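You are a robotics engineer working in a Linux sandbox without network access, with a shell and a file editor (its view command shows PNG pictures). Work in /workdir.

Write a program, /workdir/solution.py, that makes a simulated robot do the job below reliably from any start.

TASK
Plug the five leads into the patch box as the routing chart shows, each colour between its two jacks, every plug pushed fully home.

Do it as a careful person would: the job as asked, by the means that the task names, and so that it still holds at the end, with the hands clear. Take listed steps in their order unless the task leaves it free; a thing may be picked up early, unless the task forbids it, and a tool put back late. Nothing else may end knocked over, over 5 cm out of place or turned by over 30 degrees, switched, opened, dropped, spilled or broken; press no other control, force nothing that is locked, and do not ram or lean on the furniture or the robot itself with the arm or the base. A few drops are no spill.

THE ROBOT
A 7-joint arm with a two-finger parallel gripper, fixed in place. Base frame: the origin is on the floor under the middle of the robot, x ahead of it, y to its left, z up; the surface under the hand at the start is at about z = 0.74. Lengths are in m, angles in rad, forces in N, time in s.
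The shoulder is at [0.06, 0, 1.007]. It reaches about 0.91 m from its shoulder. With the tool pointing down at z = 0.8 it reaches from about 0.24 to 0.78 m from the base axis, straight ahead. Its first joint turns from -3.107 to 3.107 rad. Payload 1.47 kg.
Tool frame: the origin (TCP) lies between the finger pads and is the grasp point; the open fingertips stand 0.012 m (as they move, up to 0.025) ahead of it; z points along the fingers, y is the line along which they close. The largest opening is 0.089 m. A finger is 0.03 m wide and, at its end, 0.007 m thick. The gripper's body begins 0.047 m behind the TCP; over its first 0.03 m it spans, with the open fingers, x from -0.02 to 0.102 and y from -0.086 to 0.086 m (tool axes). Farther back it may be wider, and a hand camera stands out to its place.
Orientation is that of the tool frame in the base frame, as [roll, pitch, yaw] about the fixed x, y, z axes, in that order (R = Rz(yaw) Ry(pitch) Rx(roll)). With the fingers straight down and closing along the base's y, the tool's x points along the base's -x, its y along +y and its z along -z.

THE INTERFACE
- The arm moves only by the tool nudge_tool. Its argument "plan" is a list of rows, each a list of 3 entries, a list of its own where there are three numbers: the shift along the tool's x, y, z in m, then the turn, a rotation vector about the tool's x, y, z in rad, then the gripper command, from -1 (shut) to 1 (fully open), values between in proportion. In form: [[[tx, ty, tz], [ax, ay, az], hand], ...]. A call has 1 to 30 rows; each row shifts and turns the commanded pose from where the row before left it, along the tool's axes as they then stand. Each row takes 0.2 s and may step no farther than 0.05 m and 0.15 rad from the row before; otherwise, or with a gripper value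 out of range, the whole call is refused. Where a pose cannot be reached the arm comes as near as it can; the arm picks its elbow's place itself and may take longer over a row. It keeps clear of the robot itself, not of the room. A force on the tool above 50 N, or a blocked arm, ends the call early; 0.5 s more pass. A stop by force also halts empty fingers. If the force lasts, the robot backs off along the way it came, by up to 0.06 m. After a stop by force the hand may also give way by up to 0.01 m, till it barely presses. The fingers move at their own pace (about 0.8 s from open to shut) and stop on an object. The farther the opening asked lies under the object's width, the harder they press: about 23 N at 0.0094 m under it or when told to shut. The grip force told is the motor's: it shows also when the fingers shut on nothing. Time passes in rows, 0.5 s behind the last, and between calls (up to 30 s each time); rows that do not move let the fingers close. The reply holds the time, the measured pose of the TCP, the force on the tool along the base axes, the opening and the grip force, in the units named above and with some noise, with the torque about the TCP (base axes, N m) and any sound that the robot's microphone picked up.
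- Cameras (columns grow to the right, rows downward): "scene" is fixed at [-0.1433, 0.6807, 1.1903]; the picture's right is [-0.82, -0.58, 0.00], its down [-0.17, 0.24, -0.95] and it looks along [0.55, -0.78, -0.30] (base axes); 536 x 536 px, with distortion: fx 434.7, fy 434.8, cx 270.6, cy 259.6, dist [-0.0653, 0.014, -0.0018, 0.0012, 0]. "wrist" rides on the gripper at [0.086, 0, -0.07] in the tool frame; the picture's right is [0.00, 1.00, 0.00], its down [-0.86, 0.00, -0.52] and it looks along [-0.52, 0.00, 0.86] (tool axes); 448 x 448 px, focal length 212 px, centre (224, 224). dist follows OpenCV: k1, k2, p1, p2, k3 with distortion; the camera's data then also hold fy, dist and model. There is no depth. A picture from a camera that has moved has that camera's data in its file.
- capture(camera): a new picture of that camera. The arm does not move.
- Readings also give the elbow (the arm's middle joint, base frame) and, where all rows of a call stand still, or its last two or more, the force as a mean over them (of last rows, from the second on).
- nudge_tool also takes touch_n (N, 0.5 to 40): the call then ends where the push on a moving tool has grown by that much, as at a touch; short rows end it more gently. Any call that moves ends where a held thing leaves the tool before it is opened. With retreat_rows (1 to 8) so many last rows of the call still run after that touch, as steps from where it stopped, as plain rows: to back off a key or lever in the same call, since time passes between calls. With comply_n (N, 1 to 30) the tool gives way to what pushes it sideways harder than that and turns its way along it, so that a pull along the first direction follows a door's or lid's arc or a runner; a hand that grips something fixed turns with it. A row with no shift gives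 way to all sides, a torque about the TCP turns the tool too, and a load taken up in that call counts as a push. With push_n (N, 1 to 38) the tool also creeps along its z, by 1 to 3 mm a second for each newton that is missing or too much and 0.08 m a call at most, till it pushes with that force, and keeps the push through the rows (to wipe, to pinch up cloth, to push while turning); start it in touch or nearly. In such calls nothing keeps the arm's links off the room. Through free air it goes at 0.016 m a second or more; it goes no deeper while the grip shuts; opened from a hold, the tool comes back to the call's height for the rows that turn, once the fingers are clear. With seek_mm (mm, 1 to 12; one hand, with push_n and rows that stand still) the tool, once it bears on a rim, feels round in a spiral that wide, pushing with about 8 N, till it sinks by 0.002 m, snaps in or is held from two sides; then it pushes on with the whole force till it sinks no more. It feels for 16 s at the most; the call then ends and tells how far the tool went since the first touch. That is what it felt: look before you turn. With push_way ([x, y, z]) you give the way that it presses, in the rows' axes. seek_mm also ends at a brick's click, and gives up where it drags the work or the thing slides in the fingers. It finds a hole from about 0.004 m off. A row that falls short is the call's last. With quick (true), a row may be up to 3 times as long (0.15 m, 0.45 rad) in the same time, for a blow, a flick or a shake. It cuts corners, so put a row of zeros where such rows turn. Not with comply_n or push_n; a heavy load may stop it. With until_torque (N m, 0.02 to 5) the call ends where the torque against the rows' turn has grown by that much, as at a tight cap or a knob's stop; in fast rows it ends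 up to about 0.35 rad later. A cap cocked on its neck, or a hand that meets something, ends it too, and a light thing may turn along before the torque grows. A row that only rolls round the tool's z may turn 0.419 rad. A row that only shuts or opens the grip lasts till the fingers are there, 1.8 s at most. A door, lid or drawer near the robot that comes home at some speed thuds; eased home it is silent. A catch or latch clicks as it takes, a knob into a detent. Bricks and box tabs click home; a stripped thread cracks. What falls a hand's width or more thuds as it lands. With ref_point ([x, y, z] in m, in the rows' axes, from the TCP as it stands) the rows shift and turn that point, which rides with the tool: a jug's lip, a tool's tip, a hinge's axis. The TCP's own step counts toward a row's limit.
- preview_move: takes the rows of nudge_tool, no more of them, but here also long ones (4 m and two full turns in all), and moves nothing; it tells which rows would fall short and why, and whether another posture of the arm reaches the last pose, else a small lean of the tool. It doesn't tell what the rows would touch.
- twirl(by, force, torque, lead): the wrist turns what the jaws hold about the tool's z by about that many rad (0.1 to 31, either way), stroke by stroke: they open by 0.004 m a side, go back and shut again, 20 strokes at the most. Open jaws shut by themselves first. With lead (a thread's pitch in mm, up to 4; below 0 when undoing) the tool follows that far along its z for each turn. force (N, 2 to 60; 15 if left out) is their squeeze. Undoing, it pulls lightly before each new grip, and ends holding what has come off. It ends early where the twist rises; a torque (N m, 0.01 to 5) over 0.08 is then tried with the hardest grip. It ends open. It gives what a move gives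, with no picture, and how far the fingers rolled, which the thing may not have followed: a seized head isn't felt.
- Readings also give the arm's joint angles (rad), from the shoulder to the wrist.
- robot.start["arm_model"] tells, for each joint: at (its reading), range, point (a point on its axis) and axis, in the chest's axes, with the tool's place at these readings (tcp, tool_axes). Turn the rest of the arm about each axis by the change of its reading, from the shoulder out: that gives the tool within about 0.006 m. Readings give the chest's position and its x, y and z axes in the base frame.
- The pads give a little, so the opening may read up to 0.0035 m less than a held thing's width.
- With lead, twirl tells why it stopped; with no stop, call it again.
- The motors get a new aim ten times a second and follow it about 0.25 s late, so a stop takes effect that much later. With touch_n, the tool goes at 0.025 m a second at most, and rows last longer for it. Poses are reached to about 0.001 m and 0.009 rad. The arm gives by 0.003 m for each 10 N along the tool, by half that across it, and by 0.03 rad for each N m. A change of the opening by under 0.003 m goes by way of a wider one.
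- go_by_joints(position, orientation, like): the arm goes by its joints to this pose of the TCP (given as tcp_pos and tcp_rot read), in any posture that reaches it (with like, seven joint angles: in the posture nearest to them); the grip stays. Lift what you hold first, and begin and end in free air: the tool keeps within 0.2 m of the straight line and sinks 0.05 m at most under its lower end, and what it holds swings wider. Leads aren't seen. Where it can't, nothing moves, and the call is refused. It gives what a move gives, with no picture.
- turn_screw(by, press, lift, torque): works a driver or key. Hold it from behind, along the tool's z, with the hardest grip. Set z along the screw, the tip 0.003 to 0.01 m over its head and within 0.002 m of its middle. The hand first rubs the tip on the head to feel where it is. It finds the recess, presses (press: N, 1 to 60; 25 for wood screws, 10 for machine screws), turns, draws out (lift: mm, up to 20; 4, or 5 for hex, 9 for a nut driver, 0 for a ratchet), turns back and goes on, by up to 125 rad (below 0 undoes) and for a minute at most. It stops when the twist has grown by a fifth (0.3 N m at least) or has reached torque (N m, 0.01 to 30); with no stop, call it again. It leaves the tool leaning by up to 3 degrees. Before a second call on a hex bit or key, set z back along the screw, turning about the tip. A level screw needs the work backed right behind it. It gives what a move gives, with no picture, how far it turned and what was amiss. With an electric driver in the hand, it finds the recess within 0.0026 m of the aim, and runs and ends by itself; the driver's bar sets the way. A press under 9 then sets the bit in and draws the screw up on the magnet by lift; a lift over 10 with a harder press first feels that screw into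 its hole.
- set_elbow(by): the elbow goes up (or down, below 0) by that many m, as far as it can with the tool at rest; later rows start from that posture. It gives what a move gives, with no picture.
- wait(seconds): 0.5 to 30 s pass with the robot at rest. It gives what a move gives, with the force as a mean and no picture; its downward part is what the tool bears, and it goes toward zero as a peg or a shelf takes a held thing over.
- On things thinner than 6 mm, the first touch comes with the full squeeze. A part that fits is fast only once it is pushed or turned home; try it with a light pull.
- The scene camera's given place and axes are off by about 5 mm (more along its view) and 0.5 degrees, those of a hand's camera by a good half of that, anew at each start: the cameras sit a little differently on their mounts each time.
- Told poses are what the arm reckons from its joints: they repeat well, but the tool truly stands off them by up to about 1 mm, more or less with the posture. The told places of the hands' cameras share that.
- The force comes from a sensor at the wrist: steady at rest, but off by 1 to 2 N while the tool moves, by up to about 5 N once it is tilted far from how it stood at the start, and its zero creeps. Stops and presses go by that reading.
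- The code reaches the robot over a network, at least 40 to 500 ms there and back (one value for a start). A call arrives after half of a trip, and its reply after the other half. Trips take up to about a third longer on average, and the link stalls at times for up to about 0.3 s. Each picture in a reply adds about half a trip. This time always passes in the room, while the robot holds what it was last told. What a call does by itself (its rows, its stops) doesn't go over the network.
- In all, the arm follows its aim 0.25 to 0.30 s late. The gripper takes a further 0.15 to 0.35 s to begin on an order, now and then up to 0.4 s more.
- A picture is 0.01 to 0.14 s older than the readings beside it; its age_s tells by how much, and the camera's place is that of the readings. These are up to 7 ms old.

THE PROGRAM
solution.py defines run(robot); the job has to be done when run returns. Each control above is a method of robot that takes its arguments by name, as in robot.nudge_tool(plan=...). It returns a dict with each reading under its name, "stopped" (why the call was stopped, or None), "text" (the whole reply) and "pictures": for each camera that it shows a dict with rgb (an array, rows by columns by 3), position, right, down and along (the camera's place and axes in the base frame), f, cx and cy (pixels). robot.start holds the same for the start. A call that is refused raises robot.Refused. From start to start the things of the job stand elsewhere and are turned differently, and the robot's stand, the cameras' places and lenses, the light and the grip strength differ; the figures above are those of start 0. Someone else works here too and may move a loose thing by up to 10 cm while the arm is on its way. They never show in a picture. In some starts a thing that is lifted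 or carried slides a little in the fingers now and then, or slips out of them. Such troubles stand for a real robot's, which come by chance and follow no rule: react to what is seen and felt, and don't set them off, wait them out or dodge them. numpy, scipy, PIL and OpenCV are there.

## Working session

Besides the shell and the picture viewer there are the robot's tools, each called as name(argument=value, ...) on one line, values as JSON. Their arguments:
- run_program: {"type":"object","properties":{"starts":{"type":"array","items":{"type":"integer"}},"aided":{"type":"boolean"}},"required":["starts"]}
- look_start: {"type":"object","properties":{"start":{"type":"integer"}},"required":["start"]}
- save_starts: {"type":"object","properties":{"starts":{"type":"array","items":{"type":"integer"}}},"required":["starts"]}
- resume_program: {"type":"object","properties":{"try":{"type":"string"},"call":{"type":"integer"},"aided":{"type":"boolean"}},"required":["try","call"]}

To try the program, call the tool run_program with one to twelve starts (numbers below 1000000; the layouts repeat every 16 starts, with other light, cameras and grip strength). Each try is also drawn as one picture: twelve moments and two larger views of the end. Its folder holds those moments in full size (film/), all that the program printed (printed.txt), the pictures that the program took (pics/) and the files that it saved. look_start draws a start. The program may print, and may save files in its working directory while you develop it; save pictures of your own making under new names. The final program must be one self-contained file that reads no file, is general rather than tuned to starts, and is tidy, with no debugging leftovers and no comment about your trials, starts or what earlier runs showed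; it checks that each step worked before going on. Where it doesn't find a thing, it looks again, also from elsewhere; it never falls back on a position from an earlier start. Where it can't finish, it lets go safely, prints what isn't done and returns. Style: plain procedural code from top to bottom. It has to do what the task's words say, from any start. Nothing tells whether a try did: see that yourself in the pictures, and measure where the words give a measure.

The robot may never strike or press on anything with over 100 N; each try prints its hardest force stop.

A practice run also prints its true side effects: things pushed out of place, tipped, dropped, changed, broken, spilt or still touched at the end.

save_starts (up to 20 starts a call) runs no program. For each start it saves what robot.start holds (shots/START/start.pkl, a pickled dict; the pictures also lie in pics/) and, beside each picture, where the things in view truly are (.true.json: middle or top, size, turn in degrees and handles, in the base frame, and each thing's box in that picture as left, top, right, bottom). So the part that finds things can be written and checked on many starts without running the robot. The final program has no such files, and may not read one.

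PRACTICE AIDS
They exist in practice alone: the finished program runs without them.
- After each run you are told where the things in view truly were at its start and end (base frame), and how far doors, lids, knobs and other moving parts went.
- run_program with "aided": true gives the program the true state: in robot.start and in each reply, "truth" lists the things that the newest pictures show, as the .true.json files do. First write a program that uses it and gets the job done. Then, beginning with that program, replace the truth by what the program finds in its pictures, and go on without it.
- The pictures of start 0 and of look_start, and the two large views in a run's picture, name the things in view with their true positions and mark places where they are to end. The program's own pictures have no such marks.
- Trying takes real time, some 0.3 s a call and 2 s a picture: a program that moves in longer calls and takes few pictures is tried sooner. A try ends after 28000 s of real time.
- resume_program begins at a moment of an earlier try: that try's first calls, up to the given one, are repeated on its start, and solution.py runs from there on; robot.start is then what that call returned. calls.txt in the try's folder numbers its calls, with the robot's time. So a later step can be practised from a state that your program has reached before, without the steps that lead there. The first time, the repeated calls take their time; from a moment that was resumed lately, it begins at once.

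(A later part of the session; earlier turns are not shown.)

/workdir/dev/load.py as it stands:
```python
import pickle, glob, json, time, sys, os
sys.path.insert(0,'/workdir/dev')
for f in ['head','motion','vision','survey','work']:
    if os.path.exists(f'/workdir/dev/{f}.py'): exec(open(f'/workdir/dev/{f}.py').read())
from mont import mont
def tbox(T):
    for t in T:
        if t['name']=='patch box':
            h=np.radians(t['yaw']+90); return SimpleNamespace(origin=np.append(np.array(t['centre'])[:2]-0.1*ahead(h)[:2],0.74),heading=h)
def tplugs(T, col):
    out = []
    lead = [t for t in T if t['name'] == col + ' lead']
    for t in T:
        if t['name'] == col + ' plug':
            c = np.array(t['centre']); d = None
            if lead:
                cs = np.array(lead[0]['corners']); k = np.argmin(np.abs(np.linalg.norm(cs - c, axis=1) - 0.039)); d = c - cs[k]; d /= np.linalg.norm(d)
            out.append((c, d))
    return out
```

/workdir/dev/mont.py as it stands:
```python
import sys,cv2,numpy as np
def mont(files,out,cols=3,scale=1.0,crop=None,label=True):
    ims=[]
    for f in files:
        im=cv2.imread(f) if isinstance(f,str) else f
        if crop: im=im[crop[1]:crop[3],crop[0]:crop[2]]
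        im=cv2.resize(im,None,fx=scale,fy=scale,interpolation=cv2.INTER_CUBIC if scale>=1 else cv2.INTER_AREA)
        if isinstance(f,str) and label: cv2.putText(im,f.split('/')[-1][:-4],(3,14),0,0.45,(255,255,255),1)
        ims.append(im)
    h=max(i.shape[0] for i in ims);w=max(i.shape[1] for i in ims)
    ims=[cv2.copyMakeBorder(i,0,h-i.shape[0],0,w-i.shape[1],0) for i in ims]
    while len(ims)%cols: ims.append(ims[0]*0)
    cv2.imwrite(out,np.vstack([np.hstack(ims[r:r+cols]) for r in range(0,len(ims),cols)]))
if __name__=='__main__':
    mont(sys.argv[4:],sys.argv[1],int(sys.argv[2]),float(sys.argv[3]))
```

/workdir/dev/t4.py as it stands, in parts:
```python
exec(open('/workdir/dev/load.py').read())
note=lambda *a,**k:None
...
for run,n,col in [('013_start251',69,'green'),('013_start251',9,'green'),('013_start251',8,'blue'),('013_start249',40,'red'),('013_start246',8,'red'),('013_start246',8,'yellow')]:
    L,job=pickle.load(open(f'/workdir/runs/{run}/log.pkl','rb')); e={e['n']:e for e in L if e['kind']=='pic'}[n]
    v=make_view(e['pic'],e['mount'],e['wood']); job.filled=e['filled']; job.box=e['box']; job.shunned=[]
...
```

View /workdir/v/p.png

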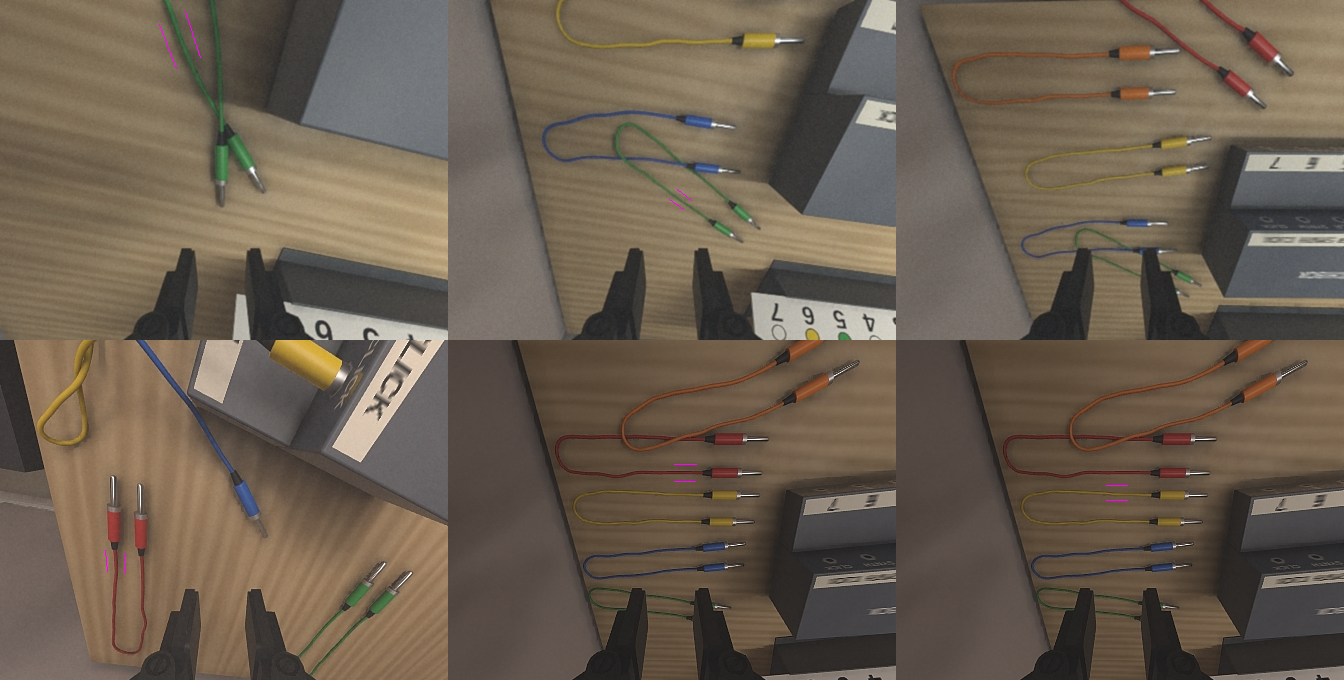

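run_program(starts=[256,258,261,264,265,267,268,269,270,271], aided=true)

```text
start 256: the program ran to its end; ended at 949 s after 405 calls; force stops 0; side effects: none; picture: runs/014_start256/film.png
truly, at the start (base frame, m): blue lead middle [0.479, -0.317, 0.742]; blue plug middle [0.47, -0.171, 0.746], turned -6.0 degrees; blue plug middle [0.509, -0.18, 0.746], turned 174.0 degrees; orange lead middle [0.301, -0.177, 0.743]; orange plug middle [0.278, -0.046, 0.746], turned -158.0 degrees; orange plug middle [0.316, -0.033, 0.746], turned -148.0 degrees; green lead middle [0.586, -0.33, 0.745]; green plug middle [0.588, -0.188, 0.746], turned 177.0 degrees; green plug middle [0.633, -0.197, 0.746], turned 155.0 degrees; red lead middle [0.334, -0.296, 0.742]; red plug middle [0.322, -0.153, 0.747], turned -10.0 degrees; red plug middle [0.361, -0.155, 0.746], turned -157.0 degrees; yellow lead middle [0.41, -0.334, 0.742]; yellow plug middle [0.392, -0.192, 0.746], turned -169.0 degrees; yellow plug middle [0.432, -0.192, 0.746], turned -136.0 degrees
truly, at the end (base frame, m): blue lead middle [0.323, 0.22, 0.771]; blue plug middle [0.388, 0.128, 0.766], turned -90.0 degrees; blue plug middle [0.476, 0.219, 0.818], turned 88.0 degrees; orange lead middle [0.33, 0.154, 0.77]; orange plug middle [0.396, 0.224, 0.766], turned 106.0 degrees; orange plug middle [0.473, 0.172, 0.818], turned -92.0 degrees; green lead middle [0.344, 0.024, 0.777]; green plug middle [0.386, 0.032, 0.766], turned 85.0 degrees; green plug middle [0.471, 0.123, 0.818], turned 87.0 degrees; red lead middle [0.341, 0.166, 0.766]; red plug middle [0.468, 0.076, 0.818], turned -92.0 degrees; red plug middle [0.393, 0.176, 0.766], turned -95.0 degrees; yellow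 lead middle [0.326, -0.097, 0.773]; yellow plug middle [0.383, -0.016, 0.766], turned 88.0 degrees; yellow plug middle [0.46, -0.068, 0.818], turned -134.0 degrees; patch box middle [0.499, 0.074, 0.792], turned -93.0 degrees
All five leads are plugged in.

start 258: the program ran to its end; ended at 966 s after 372 calls; force stops 0; side effects: none; picture: runs/014_start258/film.png
truly, at the start (base frame, m): blue lead middle [0.545, -0.397, 0.742]; blue plug middle [0.524, -0.258, 0.746], turned -1.0 degrees; blue plug middle [0.564, -0.256, 0.746], turned 0.0 degrees; orange lead middle [0.311, -0.297, 0.742]; orange plug middle [0.296, -0.155, 0.746], turned -177.0 degrees; orange plug middle [0.336, -0.156, 0.746], turned -147.0 degrees; green lead middle [0.672, -0.374, 0.742]; green plug middle [0.681, -0.231, 0.746], turned -19.0 degrees; green plug middle [0.72, -0.239, 0.746], turned 177.0 degrees; red lead middle [0.396, -0.373, 0.742]; red plug middle [0.374, -0.231, 0.746], turned -5.0 degrees; red plug middle [0.414, -0.23, 0.746], turned -153.0 degrees; yellow lead middle [0.483, -0.395, 0.742]; yellow plug middle [0.45, -0.255, 0.746], turned -166.0 degrees; yellow plug middle [0.49, -0.251, 0.746], turned -118.0 degrees; patch box middle [0.538, 0.041, 0.792], turned -83.0 degrees
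truly, at the end (base frame, m): blue lead middle [0.369, 0.069, 0.773]; blue plug middle [0.422, 0.074, 0.766], turned -80.0 degrees; blue plug middle [0.489, 0.18, 0.818], turned -82.0 degrees; orange lead middle [0.356, 0.091, 0.766]; orange plug middle [0.495, 0.132, 0.818], turned -87.0 degrees; orange plug middle [0.409, 0.17, 0.766], turned -82.0 degrees; green lead middle [0.351, 0.055, 0.772]; green plug middle [0.434, -0.021, 0.766], turned -83.0 degrees; green plug middle [0.501, 0.085, 0.818], turned -90.0 degrees; red lead middle [0.362, 0.101, 0.767]; red plug middle [0.415, 0.122, 0.766], turned -87.0 degrees; red plug middle [0.507, 0.037, 0.818], turned -81.0 degrees; yellow lead middle [0.364, -0.138, 0.768]; yellow plug middle [0.44, -0.068, 0.766], turned -84.0 degrees; yellow plug middle [0.525, -0.106, 0.818], turned -84.0 degrees; patch box middle [0.538, 0.041, 0.792], turned -83.0 degrees
All five leads are plugged in.

start 261: the program ran to its end; ended at 30 s after 11 calls; force stops 0; side effects: none; picture: runs/014_start261/film.png
truly, at the start (base frame, m): blue lead middle [0.531, -0.371, 0.742]; blue plug middle [0.519, -0.228, 0.746], turned -13.0 degrees; blue plug middle [0.559, -0.23, 0.746], turned -12.0 degrees; orange lead middle [0.301, -0.294, 0.742]; orange plug middle [0.275, -0.153, 0.746], turned -173.0 degrees; orange plug middle [0.315, -0.151, 0.746], turned -143.0 degrees; green lead middle [0.762, -0.339, 0.742]; green plug middle [0.709, -0.206, 0.746], turned 7.0 degrees; green plug middle [0.747, -0.197, 0.746], turned -157.0 degrees; red lead middle [0.369, -0.346, 0.742]; red plug middle [0.356, -0.203, 0.746], turned -10.0 degrees; red plug middle [0.396, -0.205, 0.746], turned -154.0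 degrees; yellow lead middle [0.461, -0.405, 0.743]; yellow plug middle [0.441, -0.265, 0.746], turned 174.0 degrees; yellow plug middle [0.481, -0.271, 0.746], turned 178.0 degrees; patch box middle [0.488, 0.055, 0.792], turned -79.0 degrees
truly, at the end (base frame, m): blue lead middle [0.531, -0.371, 0.742]; blue plug middle [0.519, -0.228, 0.746], turned -13.0 degrees; blue plug middle [0.559, -0.23, 0.746], turned -12.0 degrees; orange lead middle [0.301, -0.294, 0.742]; orange plug middle [0.275, -0.153, 0.746], turned -173.0 degrees; orange plug middle [0.315, -0.151, 0.746], turned -143.0 degrees; green lead middle [0.762, -0.339, 0.742]; green plug middle [0.709, -0.206, 0.746], turned 7.0 degrees; green plug middle [0.747, -0.197, 0.746], turned -157.0 degrees; red lead middle [0.369, -0.346, 0.742]; red plug middle [0.356, -0.203, 0.746], turned -10.0 degrees; red plug middle [0.396, -0.205, 0.746], turned -154.0 degrees; yellow lead middle [0.461, -0.405, 0.743]; yellow plug middle [0.441, -0.265, 0.746], turned 174.0 degrees; yellow plug middle [0.481, -0.271, 0.746], turned 178.0 degrees; patch box middle [0.488, 0.055, 0.792], turned -79.0 degrees
Cannot go on: the desk was not felt
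Not done: the red plug is not home in lower jack 2; the red plug is not home in upper jack 4; the orange plug is not home in lower jack 1; the orange plug is not home in upper jack 2; the yellow plug is not home in lower jack 6; the yellow plug is not home in upper jack 7; the green plug is not home in lower jack 5; the green plug is not home in upper jack 3; the blue plug is not home in lower jack 3; the blue plug is not home in upper jack 1

start 264: the program ran to its end; ended at 1046 s after 406 calls; force stops 0; side effects: pb yellow lead is still touched; picture: runs/014_start264/film.png
truly, at the start (base frame, m): blue lead middle [0.496, -0.472, 0.742]; blue plug middle [0.472, -0.33, 0.746], turned -7.0 degrees; blue plug middle [0.512, -0.329, 0.746], turned -4.0 degrees; orange lead middle [0.221, -0.48, 0.742]; orange plug middle [0.216, -0.337, 0.746], turned 179.0 degrees; orange plug middle [0.255, -0.341, 0.746], turned -151.0 degrees; green lead middle [0.621, -0.435, 0.742]; green plug middle [0.643, -0.293, 0.746], turned -24.0 degrees; green plug middle [0.682, -0.305, 0.746], turned 172.0 degrees; red lead middle [0.34, -0.498, 0.742]; red plug middle [0.317, -0.356, 0.746], turned -5.0 degrees; red plug middle [0.357, -0.358, 0.746], turned -174.0 degrees; yellow lead middle [0.418, -0.463, 0.742]; yellow plug middle [0.398, -0.321, 0.746], turned -175.0 degrees; yellow plug middle [0.438, -0.321, 0.746], turned -80.0 degrees
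truly, at the end (base frame, m): blue lead middle [0.316, 0.136, 0.772]; blue plug middle [0.351, 0.029, 0.766], turned -110.0 degrees; blue plug middle [0.462, 0.086, 0.818], turned -115.0 degrees; orange lead middle [0.322, 0.156, 0.776]; orange plug middle [0.443, 0.042, 0.818], turned 66.0 degrees; orange plug middle [0.388, 0.117, 0.766], turned -114.0 degrees; green lead middle [0.293, -0.064, 0.792]; green plug middle [0.313, -0.059, 0.766], turned 67.0 degrees; green plug middle [0.424, -0.003, 0.818], turned 67.0 degrees; red lead middle [0.271, 0.021, 0.772]; red plug middle [0.369, 0.073, 0.766], turned 83.0 degrees; red plug middle [0.405, -0.047, 0.818], turned 71.0 degrees; yellow lead middle [0.201, -0.123, 0.769]; yellow plug middle [0.294, -0.104, 0.766], turned -131.0 degrees; yellow plug middle [0.348, -0.179, 0.818], turned -112.0 degrees; patch box middle [0.434, -0.059, 0.792], turned -113.0 degrees
All five leads are plugged in.

start 265: the program ran to its end; ended at 895 s after 393 calls; force stops 0; side effects: none; picture: runs/014_start265/film.png
truly, at the start (base frame, m): blue lead middle [0.483, -0.322, 0.742]; blue plug middle [0.469, -0.179, 0.746], turned -10.0 degrees; blue plug middle [0.509, -0.18, 0.746], turned -8.0 degrees; orange lead middle [0.259, -0.191, 0.744]; orange plug middle [0.229, -0.052, 0.746], turned -176.0 degrees; orange plug middle [0.269, -0.051, 0.746], turned -111.0 degrees; green lead middle [0.552, -0.344, 0.742]; green plug middle [0.556, -0.2, 0.746], turned -17.0 degrees; green plug middle [0.596, -0.207, 0.746], turned -180.0 degrees; red lead middle [0.25, -0.302, 0.742]; red plug middle [0.236, -0.159, 0.746], turned -13.0 degrees; red plug middle [0.276, -0.16, 0.747], turned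 -179.0 degrees; yellow lead middle [0.383, -0.308, 0.742]; yellow plug middle [0.348, -0.169, 0.746], turned -169.0 degrees; yellow plug middle [0.388, -0.165, 0.746], turned -139.0 degrees
truly, at the end (base frame, m): blue lead middle [0.296, 0.272, 0.775]; blue plug middle [0.362, 0.177, 0.766], turned -105.0 degrees; blue plug middle [0.461, 0.252, 0.818], turned 77.0 degrees; orange lead middle [0.307, 0.293, 0.775]; orange plug middle [0.383, 0.27, 0.766], turned 77.0 degrees; orange plug middle [0.45, 0.206, 0.818], turned 80.0 degrees; green lead middle [0.323, 0.12, 0.776]; green plug middle [0.34, 0.083, 0.766], turned -99.0 degrees; green plug middle [0.44, 0.159, 0.818], turned 77.0 degrees; red lead middle [0.27, 0.184, 0.782]; red plug middle [0.373, 0.224, 0.766], turned -105.0 degrees; red plug middle [0.429, 0.112, 0.818], turned 76.0 degrees; yellow lead middle [0.235, 0.014, 0.777]; yellow plug middle [0.329, 0.037, 0.766], turned -107.0 degrees; yellow plug middle [0.396, -0.028, 0.818], turned -103.0 degrees; patch box middle [0.459, 0.105, 0.792], turned -103.0 degrees
All five leads are plugged in.

start 267: the program ran to its end; ended at 1004 s after 459 calls; force stops 0; side effects: none; picture: runs/014_start267/film.png
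truly, at the start (base frame, m): blue lead middle [0.594, -0.309, 0.743]; blue plug middle [0.556, -0.18, 0.746], turned -180.0 degrees; blue plug middle [0.616, -0.156, 0.747], turned 20.0 degrees; orange lead middle [0.349, -0.33, 0.742]; orange plug middle [0.327, -0.189, 0.746], turned -167.0 degrees; orange plug middle [0.367, -0.188, 0.746], turned -134.0 degrees; green lead middle [0.631, -0.22, 0.743]; green plug middle [0.688, -0.087, 0.746], turned 146.0 degrees; green plug middle [0.722, -0.11, 0.746], turned 152.0 degrees; red lead middle [0.279, -0.177, 0.734]; red plug middle [0.33, -0.044, 0.746], turned 149.0 degrees; red plug middle [0.364, -0.064, 0.746], turned 149.0 degrees; yellow lead middle [0.462, -0.271, 0.742]; yellow plug middle [0.425, -0.132, 0.746], turned -168.0 degrees; yellow plug middle [0.465, -0.128, 0.746], turned -138.0 degrees
truly, at the end (base frame, m): blue lead middle [0.361, 0.176, 0.779]; blue plug middle [0.424, 0.165, 0.766], turned -91.0 degrees; blue plug middle [0.507, 0.259, 0.818], turned 82.0 degrees; orange lead middle [0.342, 0.207, 0.764]; orange plug middle [0.427, 0.261, 0.766], turned -150.0 degrees; orange plug middle [0.506, 0.211, 0.818], turned -94.0 degrees; green lead middle [0.378, 0.06, 0.791]; green plug middle [0.422, 0.069, 0.766], turned -92.0 degrees; green plug middle [0.504, 0.163, 0.818], turned -94.0 degrees; red lead middle [0.362, 0.12, 0.768]; red plug middle [0.426, 0.213, 0.766], turned 89.0 degrees; red plug middle [0.503, 0.115, 0.818], turned 92.0 degrees; yellow lead middle [0.351, 0.035, 0.766]; yellow plug middle [0.421, 0.021, 0.766], turned -93.0 degrees; yellow plug middle [0.5, -0.029, 0.818], turned 87.0 degrees; patch box middle [0.534, 0.115, 0.792], turned -91.0 degrees
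All five leads are plugged in.

start 268: the program ran to its end; ended at 847 s after 376 calls; force stops 0; side effects: none; picture: runs/014_start268/film.png
truly, at the start (base frame, m): blue lead middle [0.542, -0.289, 0.742]; blue plug middle [0.52, -0.147, 0.746], turned -7.0 degrees; blue plug middle [0.56, -0.146, 0.746], turned -5.0 degrees; orange lead middle [0.291, -0.214, 0.742]; orange plug middle [0.28, -0.071, 0.746], turned -178.0 degrees; orange plug middle [0.32, -0.074, 0.746], turned -148.0 degrees; green lead middle [0.723, -0.28, 0.742]; green plug middle [0.662, -0.151, 0.746], turned 10.0 degrees; green plug middle [0.7, -0.139, 0.746], turned -154.0 degrees; red lead middle [0.392, -0.248, 0.742]; red plug middle [0.369, -0.106, 0.746], turned -6.0 degrees; red plug middle [0.409, -0.105, 0.746], turned -150.0 degrees; yellow lead middle [0.462, -0.242, 0.742]; yellow plug middle [0.442, -0.1, 0.746], turned -176.0 degrees; yellow plug middle [0.482, -0.1, 0.746], turned -145.0 degrees
truly, at the end (base frame, m): blue lead middle [0.299, 0.269, 0.773]; blue plug middle [0.389, 0.203, 0.766], turned -78.0 degrees; blue plug middle [0.447, 0.314, 0.818], turned -78.0 degrees; orange lead middle [0.324, 0.212, 0.767]; orange plug middle [0.457, 0.267, 0.818], turned -81.0 degrees; orange plug middle [0.369, 0.297, 0.766], turned -79.0 degrees; green lead middle [0.341, 0.105, 0.782]; green plug middle [0.409, 0.11, 0.766], turned -81.0 degrees; green plug middle [0.467, 0.22, 0.818], turned -78.0 degrees; red lead middle [0.314, 0.153, 0.765]; red plug middle [0.379, 0.25, 0.766], turned -116.0 degrees; red plug middle [0.477, 0.173, 0.818], turned -80.0 degrees; yellow lead middle [0.344, 0.052, 0.769]; yellow plug middle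 [0.419, 0.062, 0.766], turned -78.0 degrees; yellow plug middle [0.507, 0.032, 0.818], turned 101.0 degrees; patch box middle [0.507, 0.18, 0.792], turned -78.0 degrees
All five leads are plugged in.

start 269: the program ran to its end; ended at 935 s after 409 calls; force stops 0; side effects: none; picture: runs/014_start269/film.png
truly, at the start (base frame, m): blue lead middle [0.491, -0.403, 0.742]; blue plug middle [0.471, -0.261, 0.746], turned -8.0 degrees; blue plug middle [0.511, -0.261, 0.746], turned -6.0 degrees; orange lead middle [0.292, -0.431, 0.744]; orange plug middle [0.222, -0.304, 0.746], turned -157.0 degrees; orange plug middle [0.258, -0.294, 0.746], turned -164.0 degrees; green lead middle [0.736, -0.388, 0.742]; green plug middle [0.648, -0.275, 0.746], turned 23.0 degrees; green plug middle [0.683, -0.255, 0.746], turned -141.0 degrees; red lead middle [0.301, -0.37, 0.747]; red plug middle [0.309, -0.232, 0.746], turned 178.0 degrees; red plug middle [0.345, -0.234, 0.746], turned 161.0 degrees; yellow lead middle [0.418, -0.413, 0.742]; yellow plug middle [0.398, -0.271, 0.746], turned -175.0 degrees; yellow plug middle [0.438, -0.271, 0.746], turned -80.0 degrees; patch box middle [0.436, 0.032, 0.792], turned -90.0 degrees
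truly, at the end (base frame, m): blue lead middle [0.251, 0.166, 0.773]; blue plug middle [0.325, 0.08, 0.766], turned -92.0 degrees; blue plug middle [0.405, 0.176, 0.818], turned -91.0 degrees; orange lead middle [0.267, 0.202, 0.765]; orange plug middle [0.325, 0.176, 0.766], turned 90.0 degrees; orange plug middle [0.405, 0.128, 0.818], turned 82.0 degrees; green lead middle [0.305, 0.027, 0.794]; green plug middle [0.325, -0.016, 0.766], turned 95.0 degrees; green plug middle [0.405, 0.08, 0.818], turned 90.0 degrees; red lead middle [0.246, 0.057, 0.769]; red plug middle [0.405, 0.032, 0.818], turned 90.0 degrees; red plug middle [0.325, 0.128, 0.766], turned 88.0 degrees; yellow lead middle [0.253, -0.136, 0.763]; yellow plug middle [0.405, -0.112, 0.818], turned -82.0 degrees; yellow plug middle [0.325, -0.064, 0.766], turned -93.0 degrees; patch box middle [0.436, 0.032, 0.792], turned -90.0 degrees
All five leads are plugged in.

start 270: the program ran to its end; ended at 843 s after 368 calls; force stops 0; side effects: none; picture: runs/014_start270/film.png
truly, at the start (base frame, m): blue lead middle [0.592, -0.281, 0.743]; blue plug middle [0.57, -0.139, 0.746], turned -177.0 degrees; blue plug middle [0.611, -0.139, 0.746], turned -173.0 degrees; orange lead middle [0.335, -0.256, 0.742]; orange plug middle [0.345, -0.113, 0.746], turned 173.0 degrees; orange plug middle [0.384, -0.122, 0.746], turned -157.0 degrees; green lead middle [0.647, -0.276, 0.744]; green plug middle [0.661, -0.134, 0.746], turned 173.0 degrees; green plug middle [0.698, -0.142, 0.746], turned 164.0 degrees; red lead middle [0.444, -0.263, 0.742]; red plug middle [0.424, -0.121, 0.746], turned -6.0 degrees; red plug middle [0.464, -0.121, 0.746], turned -144.0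 degrees; yellow lead middle [0.518, -0.263, 0.742]; yellow plug middle [0.498, -0.121, 0.746], turned -175.0 degrees; yellow plug middle [0.538, -0.121, 0.746], turned -80.0 degrees
truly, at the end (base frame, m): blue lead middle [0.366, 0.204, 0.769]; blue plug middle [0.419, 0.209, 0.766], turned -87.0 degrees; blue plug middle [0.49, 0.311, 0.818], turned 95.0 degrees; orange lead middle [0.343, 0.231, 0.763]; orange plug middle [0.495, 0.264, 0.818], turned -78.0 degrees; orange plug middle [0.411, 0.305, 0.766], turned 125.0 degrees; green lead middle [0.346, 0.186, 0.78]; green plug middle [0.499, 0.216, 0.818], turned 95.0 degrees; green plug middle [0.427, 0.113, 0.766], turned 88.0 degrees; red lead middle [0.337, 0.171, 0.764]; red plug middle [0.415, 0.257, 0.766], turned -105.0 degrees; red plug middle [0.503, 0.168, 0.818], turned -86.0 degrees; yellow lead middle [0.347, 0.019, 0.778]; yellow plug middle [0.432, 0.066, 0.766], turned 98.0 degrees; yellow plug middle [0.516, 0.025, 0.818], turned -85.0 degrees; patch box middle [0.534, 0.171, 0.792], turned -85.0 degrees
All five leads are plugged in.

start 271: the program ran to its end; ended at 831 s after 389 calls; force stops 0; side effects: none; picture: runs/014_start271/film.png
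truly, at the start (base frame, m): blue lead middle [0.507, -0.293, 0.742]; blue plug middle [0.472, -0.153, 0.746], turned -2.0 degrees; blue plug middle [0.512, -0.149, 0.746], turned 1.0 degrees; orange lead middle [0.252, -0.23, 0.742]; orange plug middle [0.233, -0.088, 0.746], turned -176.0 degrees; orange plug middle [0.274, -0.089, 0.746], turned -145.0 degrees; green lead middle [0.602, -0.32, 0.742]; green plug middle [0.629, -0.179, 0.746], turned -26.0 degrees; green plug middle [0.667, -0.191, 0.746], turned 171.0 degrees; red lead middle [0.346, -0.319, 0.742]; red plug middle [0.31, -0.18, 0.746], turned 1.0 degrees; red plug middle [0.35, -0.176, 0.746], turned -147.0 degrees; yellow lead middle [0.426, -0.3, 0.742]; yellow plug middle [0.391, -0.161, 0.746], turned -169.0 degrees; yellow plug middle [0.431, -0.157, 0.746], turned -138.0 degrees
truly, at the end (base frame, m): blue lead middle [0.276, 0.209, 0.772]; blue plug middle [0.364, 0.139, 0.766], turned -75.0 degrees; blue plug middle [0.423, 0.251, 0.818], turned -77.0 degrees; orange lead middle [0.298, 0.15, 0.769]; orange plug middle [0.434, 0.205, 0.818], turned 105.0 degrees; orange plug middle [0.346, 0.234, 0.766], turned -76.0 degrees; green lead middle [0.3, 0.119, 0.77]; green plug middle [0.388, 0.046, 0.766], turned -80.0 degrees; green plug middle [0.445, 0.158, 0.818], turned 93.0 degrees; red lead middle [0.31, 0.166, 0.766]; red plug middle [0.356, 0.187, 0.766], turned -80.0 degrees; red plug middle [0.456, 0.111, 0.818], turned -69.0 degrees; yellow lead middle [0.33, -0.076, 0.768]; yellow plug middle [0.399, 0.0, 0.766], turned -80.0 degrees; yellow plug middle [0.488, -0.029, 0.818], turned -78.0 degrees; patch box middle [0.486, 0.118, 0.792], turned -77.0 degrees
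All five leads are plugged in.
```

```bash
cd /workdir; python3 dev/brief.py 014 q | cut -c1-240 | head -120
```

```text
== 014_start256 end 937s c402 p86 seeks 4 All five leads are plugged in.
37s c24 p9 yellow,(0,5) take0.93 spot[-0.11,0.1] r0.113 box10+0 HAND2/5 push1 18.7 seek 5.5 p2(1.7 s0 10N) p2(-1.6 s1 10N) p2(-2.2 s1 17N) seat-0.5
539s c223 p48 blue,(0,2) take0.81 spot[-0.01,-0.27] r0.072 box6+4 h0/0 push1 11.1 p2(2.1 s0 13N) p2(1.8 s0 17N) p2(1.7 s0 19N) p2(1.8 s0 21N) seat2.5
      c262 p55 REPUSH gap=0.0025 p2(2.2 s0 11N) p2(1.7 s0 17N) p2(1.4 s0 20N) p2(1.1 s0 21N) seat2.0
661s c272 p56 blue,(1,0) take0.84 box3+5 HAND2/-6 push1 12.3 p2(4.4 s0 14N) p2(2.2 s0 13N) p2(-0.3 s0 11N) p2(-2.4 s0 15N) p2(-4.3 s1 15N) p2(-4.4 s1 15N) p2(-4.4 s1 20N) seat-1.5
892s c366 p75 inspect,(9,9) seat0.5 seat-1.5 seat-1.5 seat-0.5 seat2.5
      c380 p80 REPUSH gap=0.0025 p2(2.3 s0 14N) p2(2.0 s0 16N) p2(1.6 s0 18N) p2(1.3 s0 20N) p2(0.9 s0 22N) seat2.0 seat-1.5 seat-1.0 seat-1.0 seat-1.0 seat0.0
== 014_start258 end 954s c369 p86 seeks 9 All five leads are plugged in.
482s c187 p42 yellow,(1,6) take0.88
      c197 p45 SNAG pos=[0.3727, -0.2694, 0.7674] why=stopped in row 1: the force on the tool changed by as much a box4+2 h-1/-0 push1 30.3 seek 11.4 p2(1.0 s1 10N) p2(0.7 s1 19N) seat0.0
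663s c252 p55 blue,(1,0) take0.83 box2+5 HAND1/-6 push1 8.0 p2(1.4 s0 10N) p2(-2.9 s1 10N) p2(-3.4 s1 20N) seat-2.0
923s c344 p74 inspect,(9,9) seat-3.5 seat-3.5 seat-3.5 seat-2.5 seatNONE seatNONE seat-3.0 seat-3.0 seat-3.0 seat-3.5 seat-2.5 seat-1.5
== 014_start261 end 7s c6 p2 seeks 0 Cannot go on: the desk was not felt | Not done: the red plug is not home in lower jack 2; the red plug is not home in upper jack 4; the orange plug is n

      c6 p2 SHORT pos=(0.3093, -0.0009, 0.8408) why=: row 4 (row 4: the arm would meet the robot's body; short by 0.02 m and 0.0 rad) joints allow a turn about the tool
== 014_start264 end 1033s c402 p90 seeks 4 All five leads are plugged in.
708s c280 p61 green,(0,4) take0.97 spot[0.09,-0.32] r0.117 box3+7 h-3/-1
      c304 p66 SHORT pos=(0.2624, -0.0367, 0.7943) why=: row 17 (row 17: the arm would meet the robot's body; short by 0.003 m and 0.0 rad) joints allow a turn about the t spot[-0.06,0.27] r0.090
      c309 p66 PUTDOWN pose=[0.39, 0.255, 0.7464, 1.1417, 0.0]
      c317 p66 FAILED step=(green, (0, 4))
1008s c380 p79 inspect,(9,9) seatNONE seat-1.0 seat-2.0 seat-1.5 seat-1.0 seat-2.0 seat-2.0 seat-1.5 seat-2.0 seat-1.0 seat-0.5
== 014_start265 end 883s c389 p91 seeks 3 All five leads are plugged in.
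37s c26 p9 red,(0,1) take0.93 GRIP a2.6 w12.7 spot[-0.14,0.28] r0.120 TW box10+0 HAND5/4 push1 14.8 p2(3.8 s0 11N) p2(0.4 s0 11N) p2(-1.7 s1 14N) p2(-1.8 s1 18N) seat-1.0
136s c64 p16 red,(1,3) EFFORT1 take0.93 box9+1 h1/1 push1 10.8 p2(1.5 s0 9N) p2(-0.8 s1 15N) p2(-0.9 s1 18N) seat-1.0
861s c367 p80 inspect,(9,9) seatNONE seat-2.0 seat-3.0 seat-2.5 seat-2.0 seat-2.5 seat-3.5 seat-2.5 seat-0.5 seat-2.0 seat-2.0
== 014_start267 end 993s c455 p105 seeks 1 All five leads are plugged in.
633s c280 p61 green,(0,4) take0.96 GRIP a11.5 w22.4
      c298 p64 FAILED step=(green, (0, 4))
662s c298 p64 green,(0,4) take0.96 GRIP a11.7 w22.4
      c315 p68 FAILED step=(green, (0, 4))
684s c315 p68 green,(0,4) EFFORT1 EFFORT1 EFFORT2 EFFORT2
      c339 p78 FAILED step=(green, (0, 4))
718s c339 p78 green,(0,4)
      c341 p79 CABLE colour=green GRIP a0.0 w3.2 spot[-0.02,-0.27] r0.084 spot[-0.07,0.27] r0.099
      c354 p81 PUTDOWN pose=[0.375, 0.385, 0.7464, 1.5337, 0.0]
      c363 p81 FAILED step=(green, (0, 4))
803s c363 p81 green,(0,4) take0.75 spot[0.07,-0.31] r0.119 box3+7 HAND2/-17 push1 9.9 p2(3.0 s0 11N) p2(-1.1 s0 9N) p2(-5.4 s0 10N) p2(-7.6 s1 15N) p2(-7.7 s1 20N) seat-1.5
== 014_start268 end 835s c372 p86 seeks 1 All five leads are plugged in.
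124s c62 p16 red,(1,3) EFFORT1 take0.94 box9+1 h2/1 push1 14.7 p2(2.2 s0 9N) p2(-2.2 s1 9N) p2(-2.3 s1 21N) seat-1.5
== 014_start269 end 923s c405 p90 seeks 3 All five leads are plugged in.
327s c149 p35 yellow,(0,5) take0.95 spot[-0.05,-0.3] r0.106 box6+4 h-0/0
      c174 p40 SHORT pos=(0.2683, -0.0655, 0.8538) why=: row 5 (row 5: the arm would meet the robot's body; short by 0.004 m and 0.0 rad) joints allow a turn about the too
      c176 p40 SHORT pos=(0.2683, -0.0655, 0.8539) why=: row 1 (row 1: the arm would meet the robot's body; short by 0.005 m and 0.0 rad) joints allow a turn about the too
      c178 p40 SHORT pos=(0.2683, -0.0655, 0.8539) why=: row 1 (row 1: the arm would meet the robot's body; short by 0.005 m and 0.0 rad) joints allow a turn about the too
      c180 p40 SHORT pos=(0.2683, -0.0655, 0.8539) why=: row 1 (row 1: the arm would meet the robot's body; short by 0.005 m and 0.0 rad) joints allow a turn about the too spot[-0.01,-0.4] r0.070
      c182 p40 PUTDOWN pose=[0.325, -0.37, 0.7465, -1.376, 0.0]
      c191 p40 FAILED step=(yellow, (0, 5))
690s c294 p60 blue,(1,0) take0.92 box2+4 HAND-2/-5 push1 9.6 p2(1.5 s0 9N) p2(-2.4 s1 13N) p2(-2.5 s1 19N) seat-2.0
903s c383 p79 inspect,(9,9) seatNONE seat-1.5 seat-2.0 seat-1.5 seat-1.0 seat-2.0 seat-2.5 seat-1.0 seat-1.5 seat-1.0 seat-1.0
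== 014_start270 end 831s c364 p84 seeks 4 All five leads are plugged in.
334s c149 p35 yellow,(0,5) take0.93 GRIP a1.5 w12.9 spot[-0.03,-0.29] r0.071 box6+4 h-0/1 push1 10.4 p2(2.3 s0 9N) p2(-1.3 s1 11N) p2(-1.6 s1 17N) seat-1.0
== 014_start271 end 819s c385 p86 seeks 4 All five leads are plugged in.
32s c24 p9 red,(0,1) take0.93 spot[0.01,0.33] r0.119 box10+0 HAND3/7 push1 18.0 seek 8.4 p2(2.0 s0 10N) p2(-2.2 s1 10N) p2(-2.7 s1 16N) seat-1.5
474s c219 p48 blue,(0,2) take0.87 spot[-0.06,-0.27] r0.081 box6+4 h2/3 push1 14.5 p2(3.6 s0 10N) p2(1.9 s0 13N) p2(1.5 s0 17N) p2(1.2 s0 19N) p2(0.5 s0 21N) seat2.5
      c259 p55 REPUSH gap=0.0025 p2(2.5 s0 12N) p2(2.1 s0 16N) p2(1.7 s0 18N) p2(1.7 s0 19N) p2(1.1 s0 21N) seat2.0
585s c270 p56 blue,(1,0) take0.88 box2+4 HAND1/-4 push1 13.4 p2(5.1 s0 12N) p2(1.8 s0 11N) p2(-1.2 s1 11N) p2(-3.0 s1 16N) p2(-3.2 s1 21N) seat-2.0
800s c363 p75 inspect,(9,9) seatNONE seat-1.5 seat-2.0 seat-1.5 seat-1.0 seat2.0 seat-2.0 seat-1.0 seat-1.5 seat-1.0 seat-1.0
```

```bash
cd /workdir; python3 dev/brief.py 01[34] | grep -E "^==|blue,\(0,2\)" | cut -c1-200 | sed 's/spot[^ ]* r[0-9.]*//; s/All five.*//' ; python3 - <<'EOF'
exec(open('/workdir/dev/load.py').read())
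ims=[]
for run,ns in [('014_start256',[53,54,55]),('014_start271',[53,54,55]),('011_start229',[53,54,55])]:
    L,job=pickle.load(open(f'/workdir/runs/{run}/log.pkl','rb')); P={e['n']:e for e in L if e['kind']=='pic'}
    for n in ns:
        im=np.ascontiguousarray(P[n]['pic']['rgb'][110:340,74:374,::-1]); im=np.clip(im*(170/np.percentile(im,97)),0,255).astype(np.uint8)
        cv2.putText(im,'%s %d %s'%(run[-3:],n,P[n]['by']),(3,14),0,0.4,(255,255,255),1); ims.append(im)
mont(ims,'/workdir/v/p.png',3,1.5)
EOF
```

```text
== 013_start241 end 741s c404 p89 seeks 2 
441s c230 p48 blue,(0,2) take0.78  box6+4 h-1/3 push1 10.9 p2(2.6 s0 9N) p2(-0.8 s1 10N) seat-1.5
== 013_start243 end 624s c357 p85 seeks 5 
375s c210 p48 blue,(0,2) take0.93  box6+4 h-2/-0 push1 17.4 seek 5.9 p2(3.3 s0 13N) p2(1.7 s1 16N) seat0.0
== 013_start244 end 682s c354 p85 seeks 2 
417s c209 p48 blue,(0,2) take0.87  box6+4 h-2/-0 push1 11.3 p2(1.9 s0 9N) p2(-0.6 s1 11N) seat-1.0
== 013_start246 end 663s c383 p84 seeks 4 
400s c220 p48 blue,(0,2) take0.91  box6+4 h-1/1 push1 16.3 seek 0.4 p2(0.4 s0 9N) p2(0.2 s1 14N) seat-0.5
== 013_start247 end 625s c357 p86 seeks 5 
366s c207 p48 blue,(0,2) take0.89  box5+4 h-1/-1 push1 16.3 seek 1.5 p2(1.4 s0 10N) p2(-0.4 s1 13N) seat-0.5
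== 013_start249 end 1334s c725 p182 seeks 7 Not done: the orange plug is not in upper jack 2.
263s c155 p32 blue,(0,2) take0.91  box6+3 h-0/0 push1 29.9 seek 8.0 p2(4.3 s0 13N) p2(1.8 s1 14N) seat0.0
== 013_start250 end 749s c370 p87 seeks 2 
466s c225 p49 blue,(0,2) take0.86  box6+4 h0/1 push1 10.3 p2(2.2 s0 9N) p2(-0.4 s1 10N) seat0.5
== 013_start251 end 789s c497 p153 seeks 3 Not done: the green plug is not in lower jack 5. | Not done: the green plug is not in upper jack 3.
367s c213 p48 blue,(0,2) take0.88  box6+4 h-1/1 push1 15.9 p2(3.6 s0 10N) p2(0.1 s1 10N) seat-1.0
== 014_start256 end 937s c402 p86 seeks 4 
539s c223 p48 blue,(0,2) take0.81  box6+4 h0/0 push1 11.1 p2(2.1 s0 13N) p2(1.8 s0 17N) p2(1.7 s0 19N) p2(1.8 s0 21N) seat2.5
== 014_start258 end 954s c369 p86 seeks 9 
544s c214 p48 blue,(0,2) take0.81  box6+4 h-1/0 push1 16.9 seek 4.3 p2(2.6 s0 13N) p2(-0.9 s1 10N) p2(-1.0 s1 17N) seat-1.5
== 014_start261 end 7s c6 p2 seeks 0 Cannot go on: the desk was not felt | Not done: the red plug is not home in lower jack 2; the red plug is not home in upper jack 4; the orange plug is n
== 014_start264 end 1033s c402 p90 seeks 4 
538s c217 p48 blue,(0,2) take0.93  box6+4 h-2/-0 push1 15.4 p2(2.4 s0 9N) p2(-1.8 s1 11N) p2(-2.1 s1 19N) seat-1.5
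== 014_start265 end 883s c389 p91 seeks 3 
532s c234 p54 blue,(0,2) take0.85  box6+4 h1/-0 push1 26.5 seek 6.1 p2(3.5 s0 14N) p2(2.0 s0 16N) p2(-0.4 s0 13N) p2(-1.8 s1 15N) p2(-2.1 s1 18N) seat-2.5
== 014_start267 end 993s c455 p105 seeks 1 
483s c215 p48 blue,(0,2) take0.93  box6+4 h0/1 push1 11.3 p2(2.1 s0 10N) p2(-0.7 s1 12N) p2(-1.1 s1 18N) seat-1.0
== 014_start268 end 835s c372 p86 seeks 1 
515s c225 p50 blue,(0,2) take0.87  box6+4 h2/1 push1 10.8 p2(1.1 s0 10N) p2(-1.3 s1 11N) p2(-1.6 s1 20N) seat-1.0
== 014_start269 end 923s c405 p90 seeks 3 
593s c257 p53 blue,(0,2) take0.90  box5+4 h-0/-0 push1 27.9 seek 9.8 p2(2.1 s0 10N) p2(-0.9 s1 14N) p2(-1.0 s1 17N) seat-2.5
== 014_start270 end 831s c364 p84 seeks 4 
492s c218 p48 blue,(0,2) take0.88  box6+4 h-1/0 push1 11.1 p2(1.3 s0 9N) p2(-0.5 s1 13N) p2(-0.7 s1 17N) seat-1.5
== 014_start271 end 819s c385 p86 seeks 4 
474s c219 p48 blue,(0,2) take0.87  box6+4 h2/3 push1 14.5 p2(3.6 s0 10N) p2(1.9 s0 13N) p2(1.5 s0 17N) p2(1.2 s0 19N) p2(0.5 s0 21N) seat2.5
```

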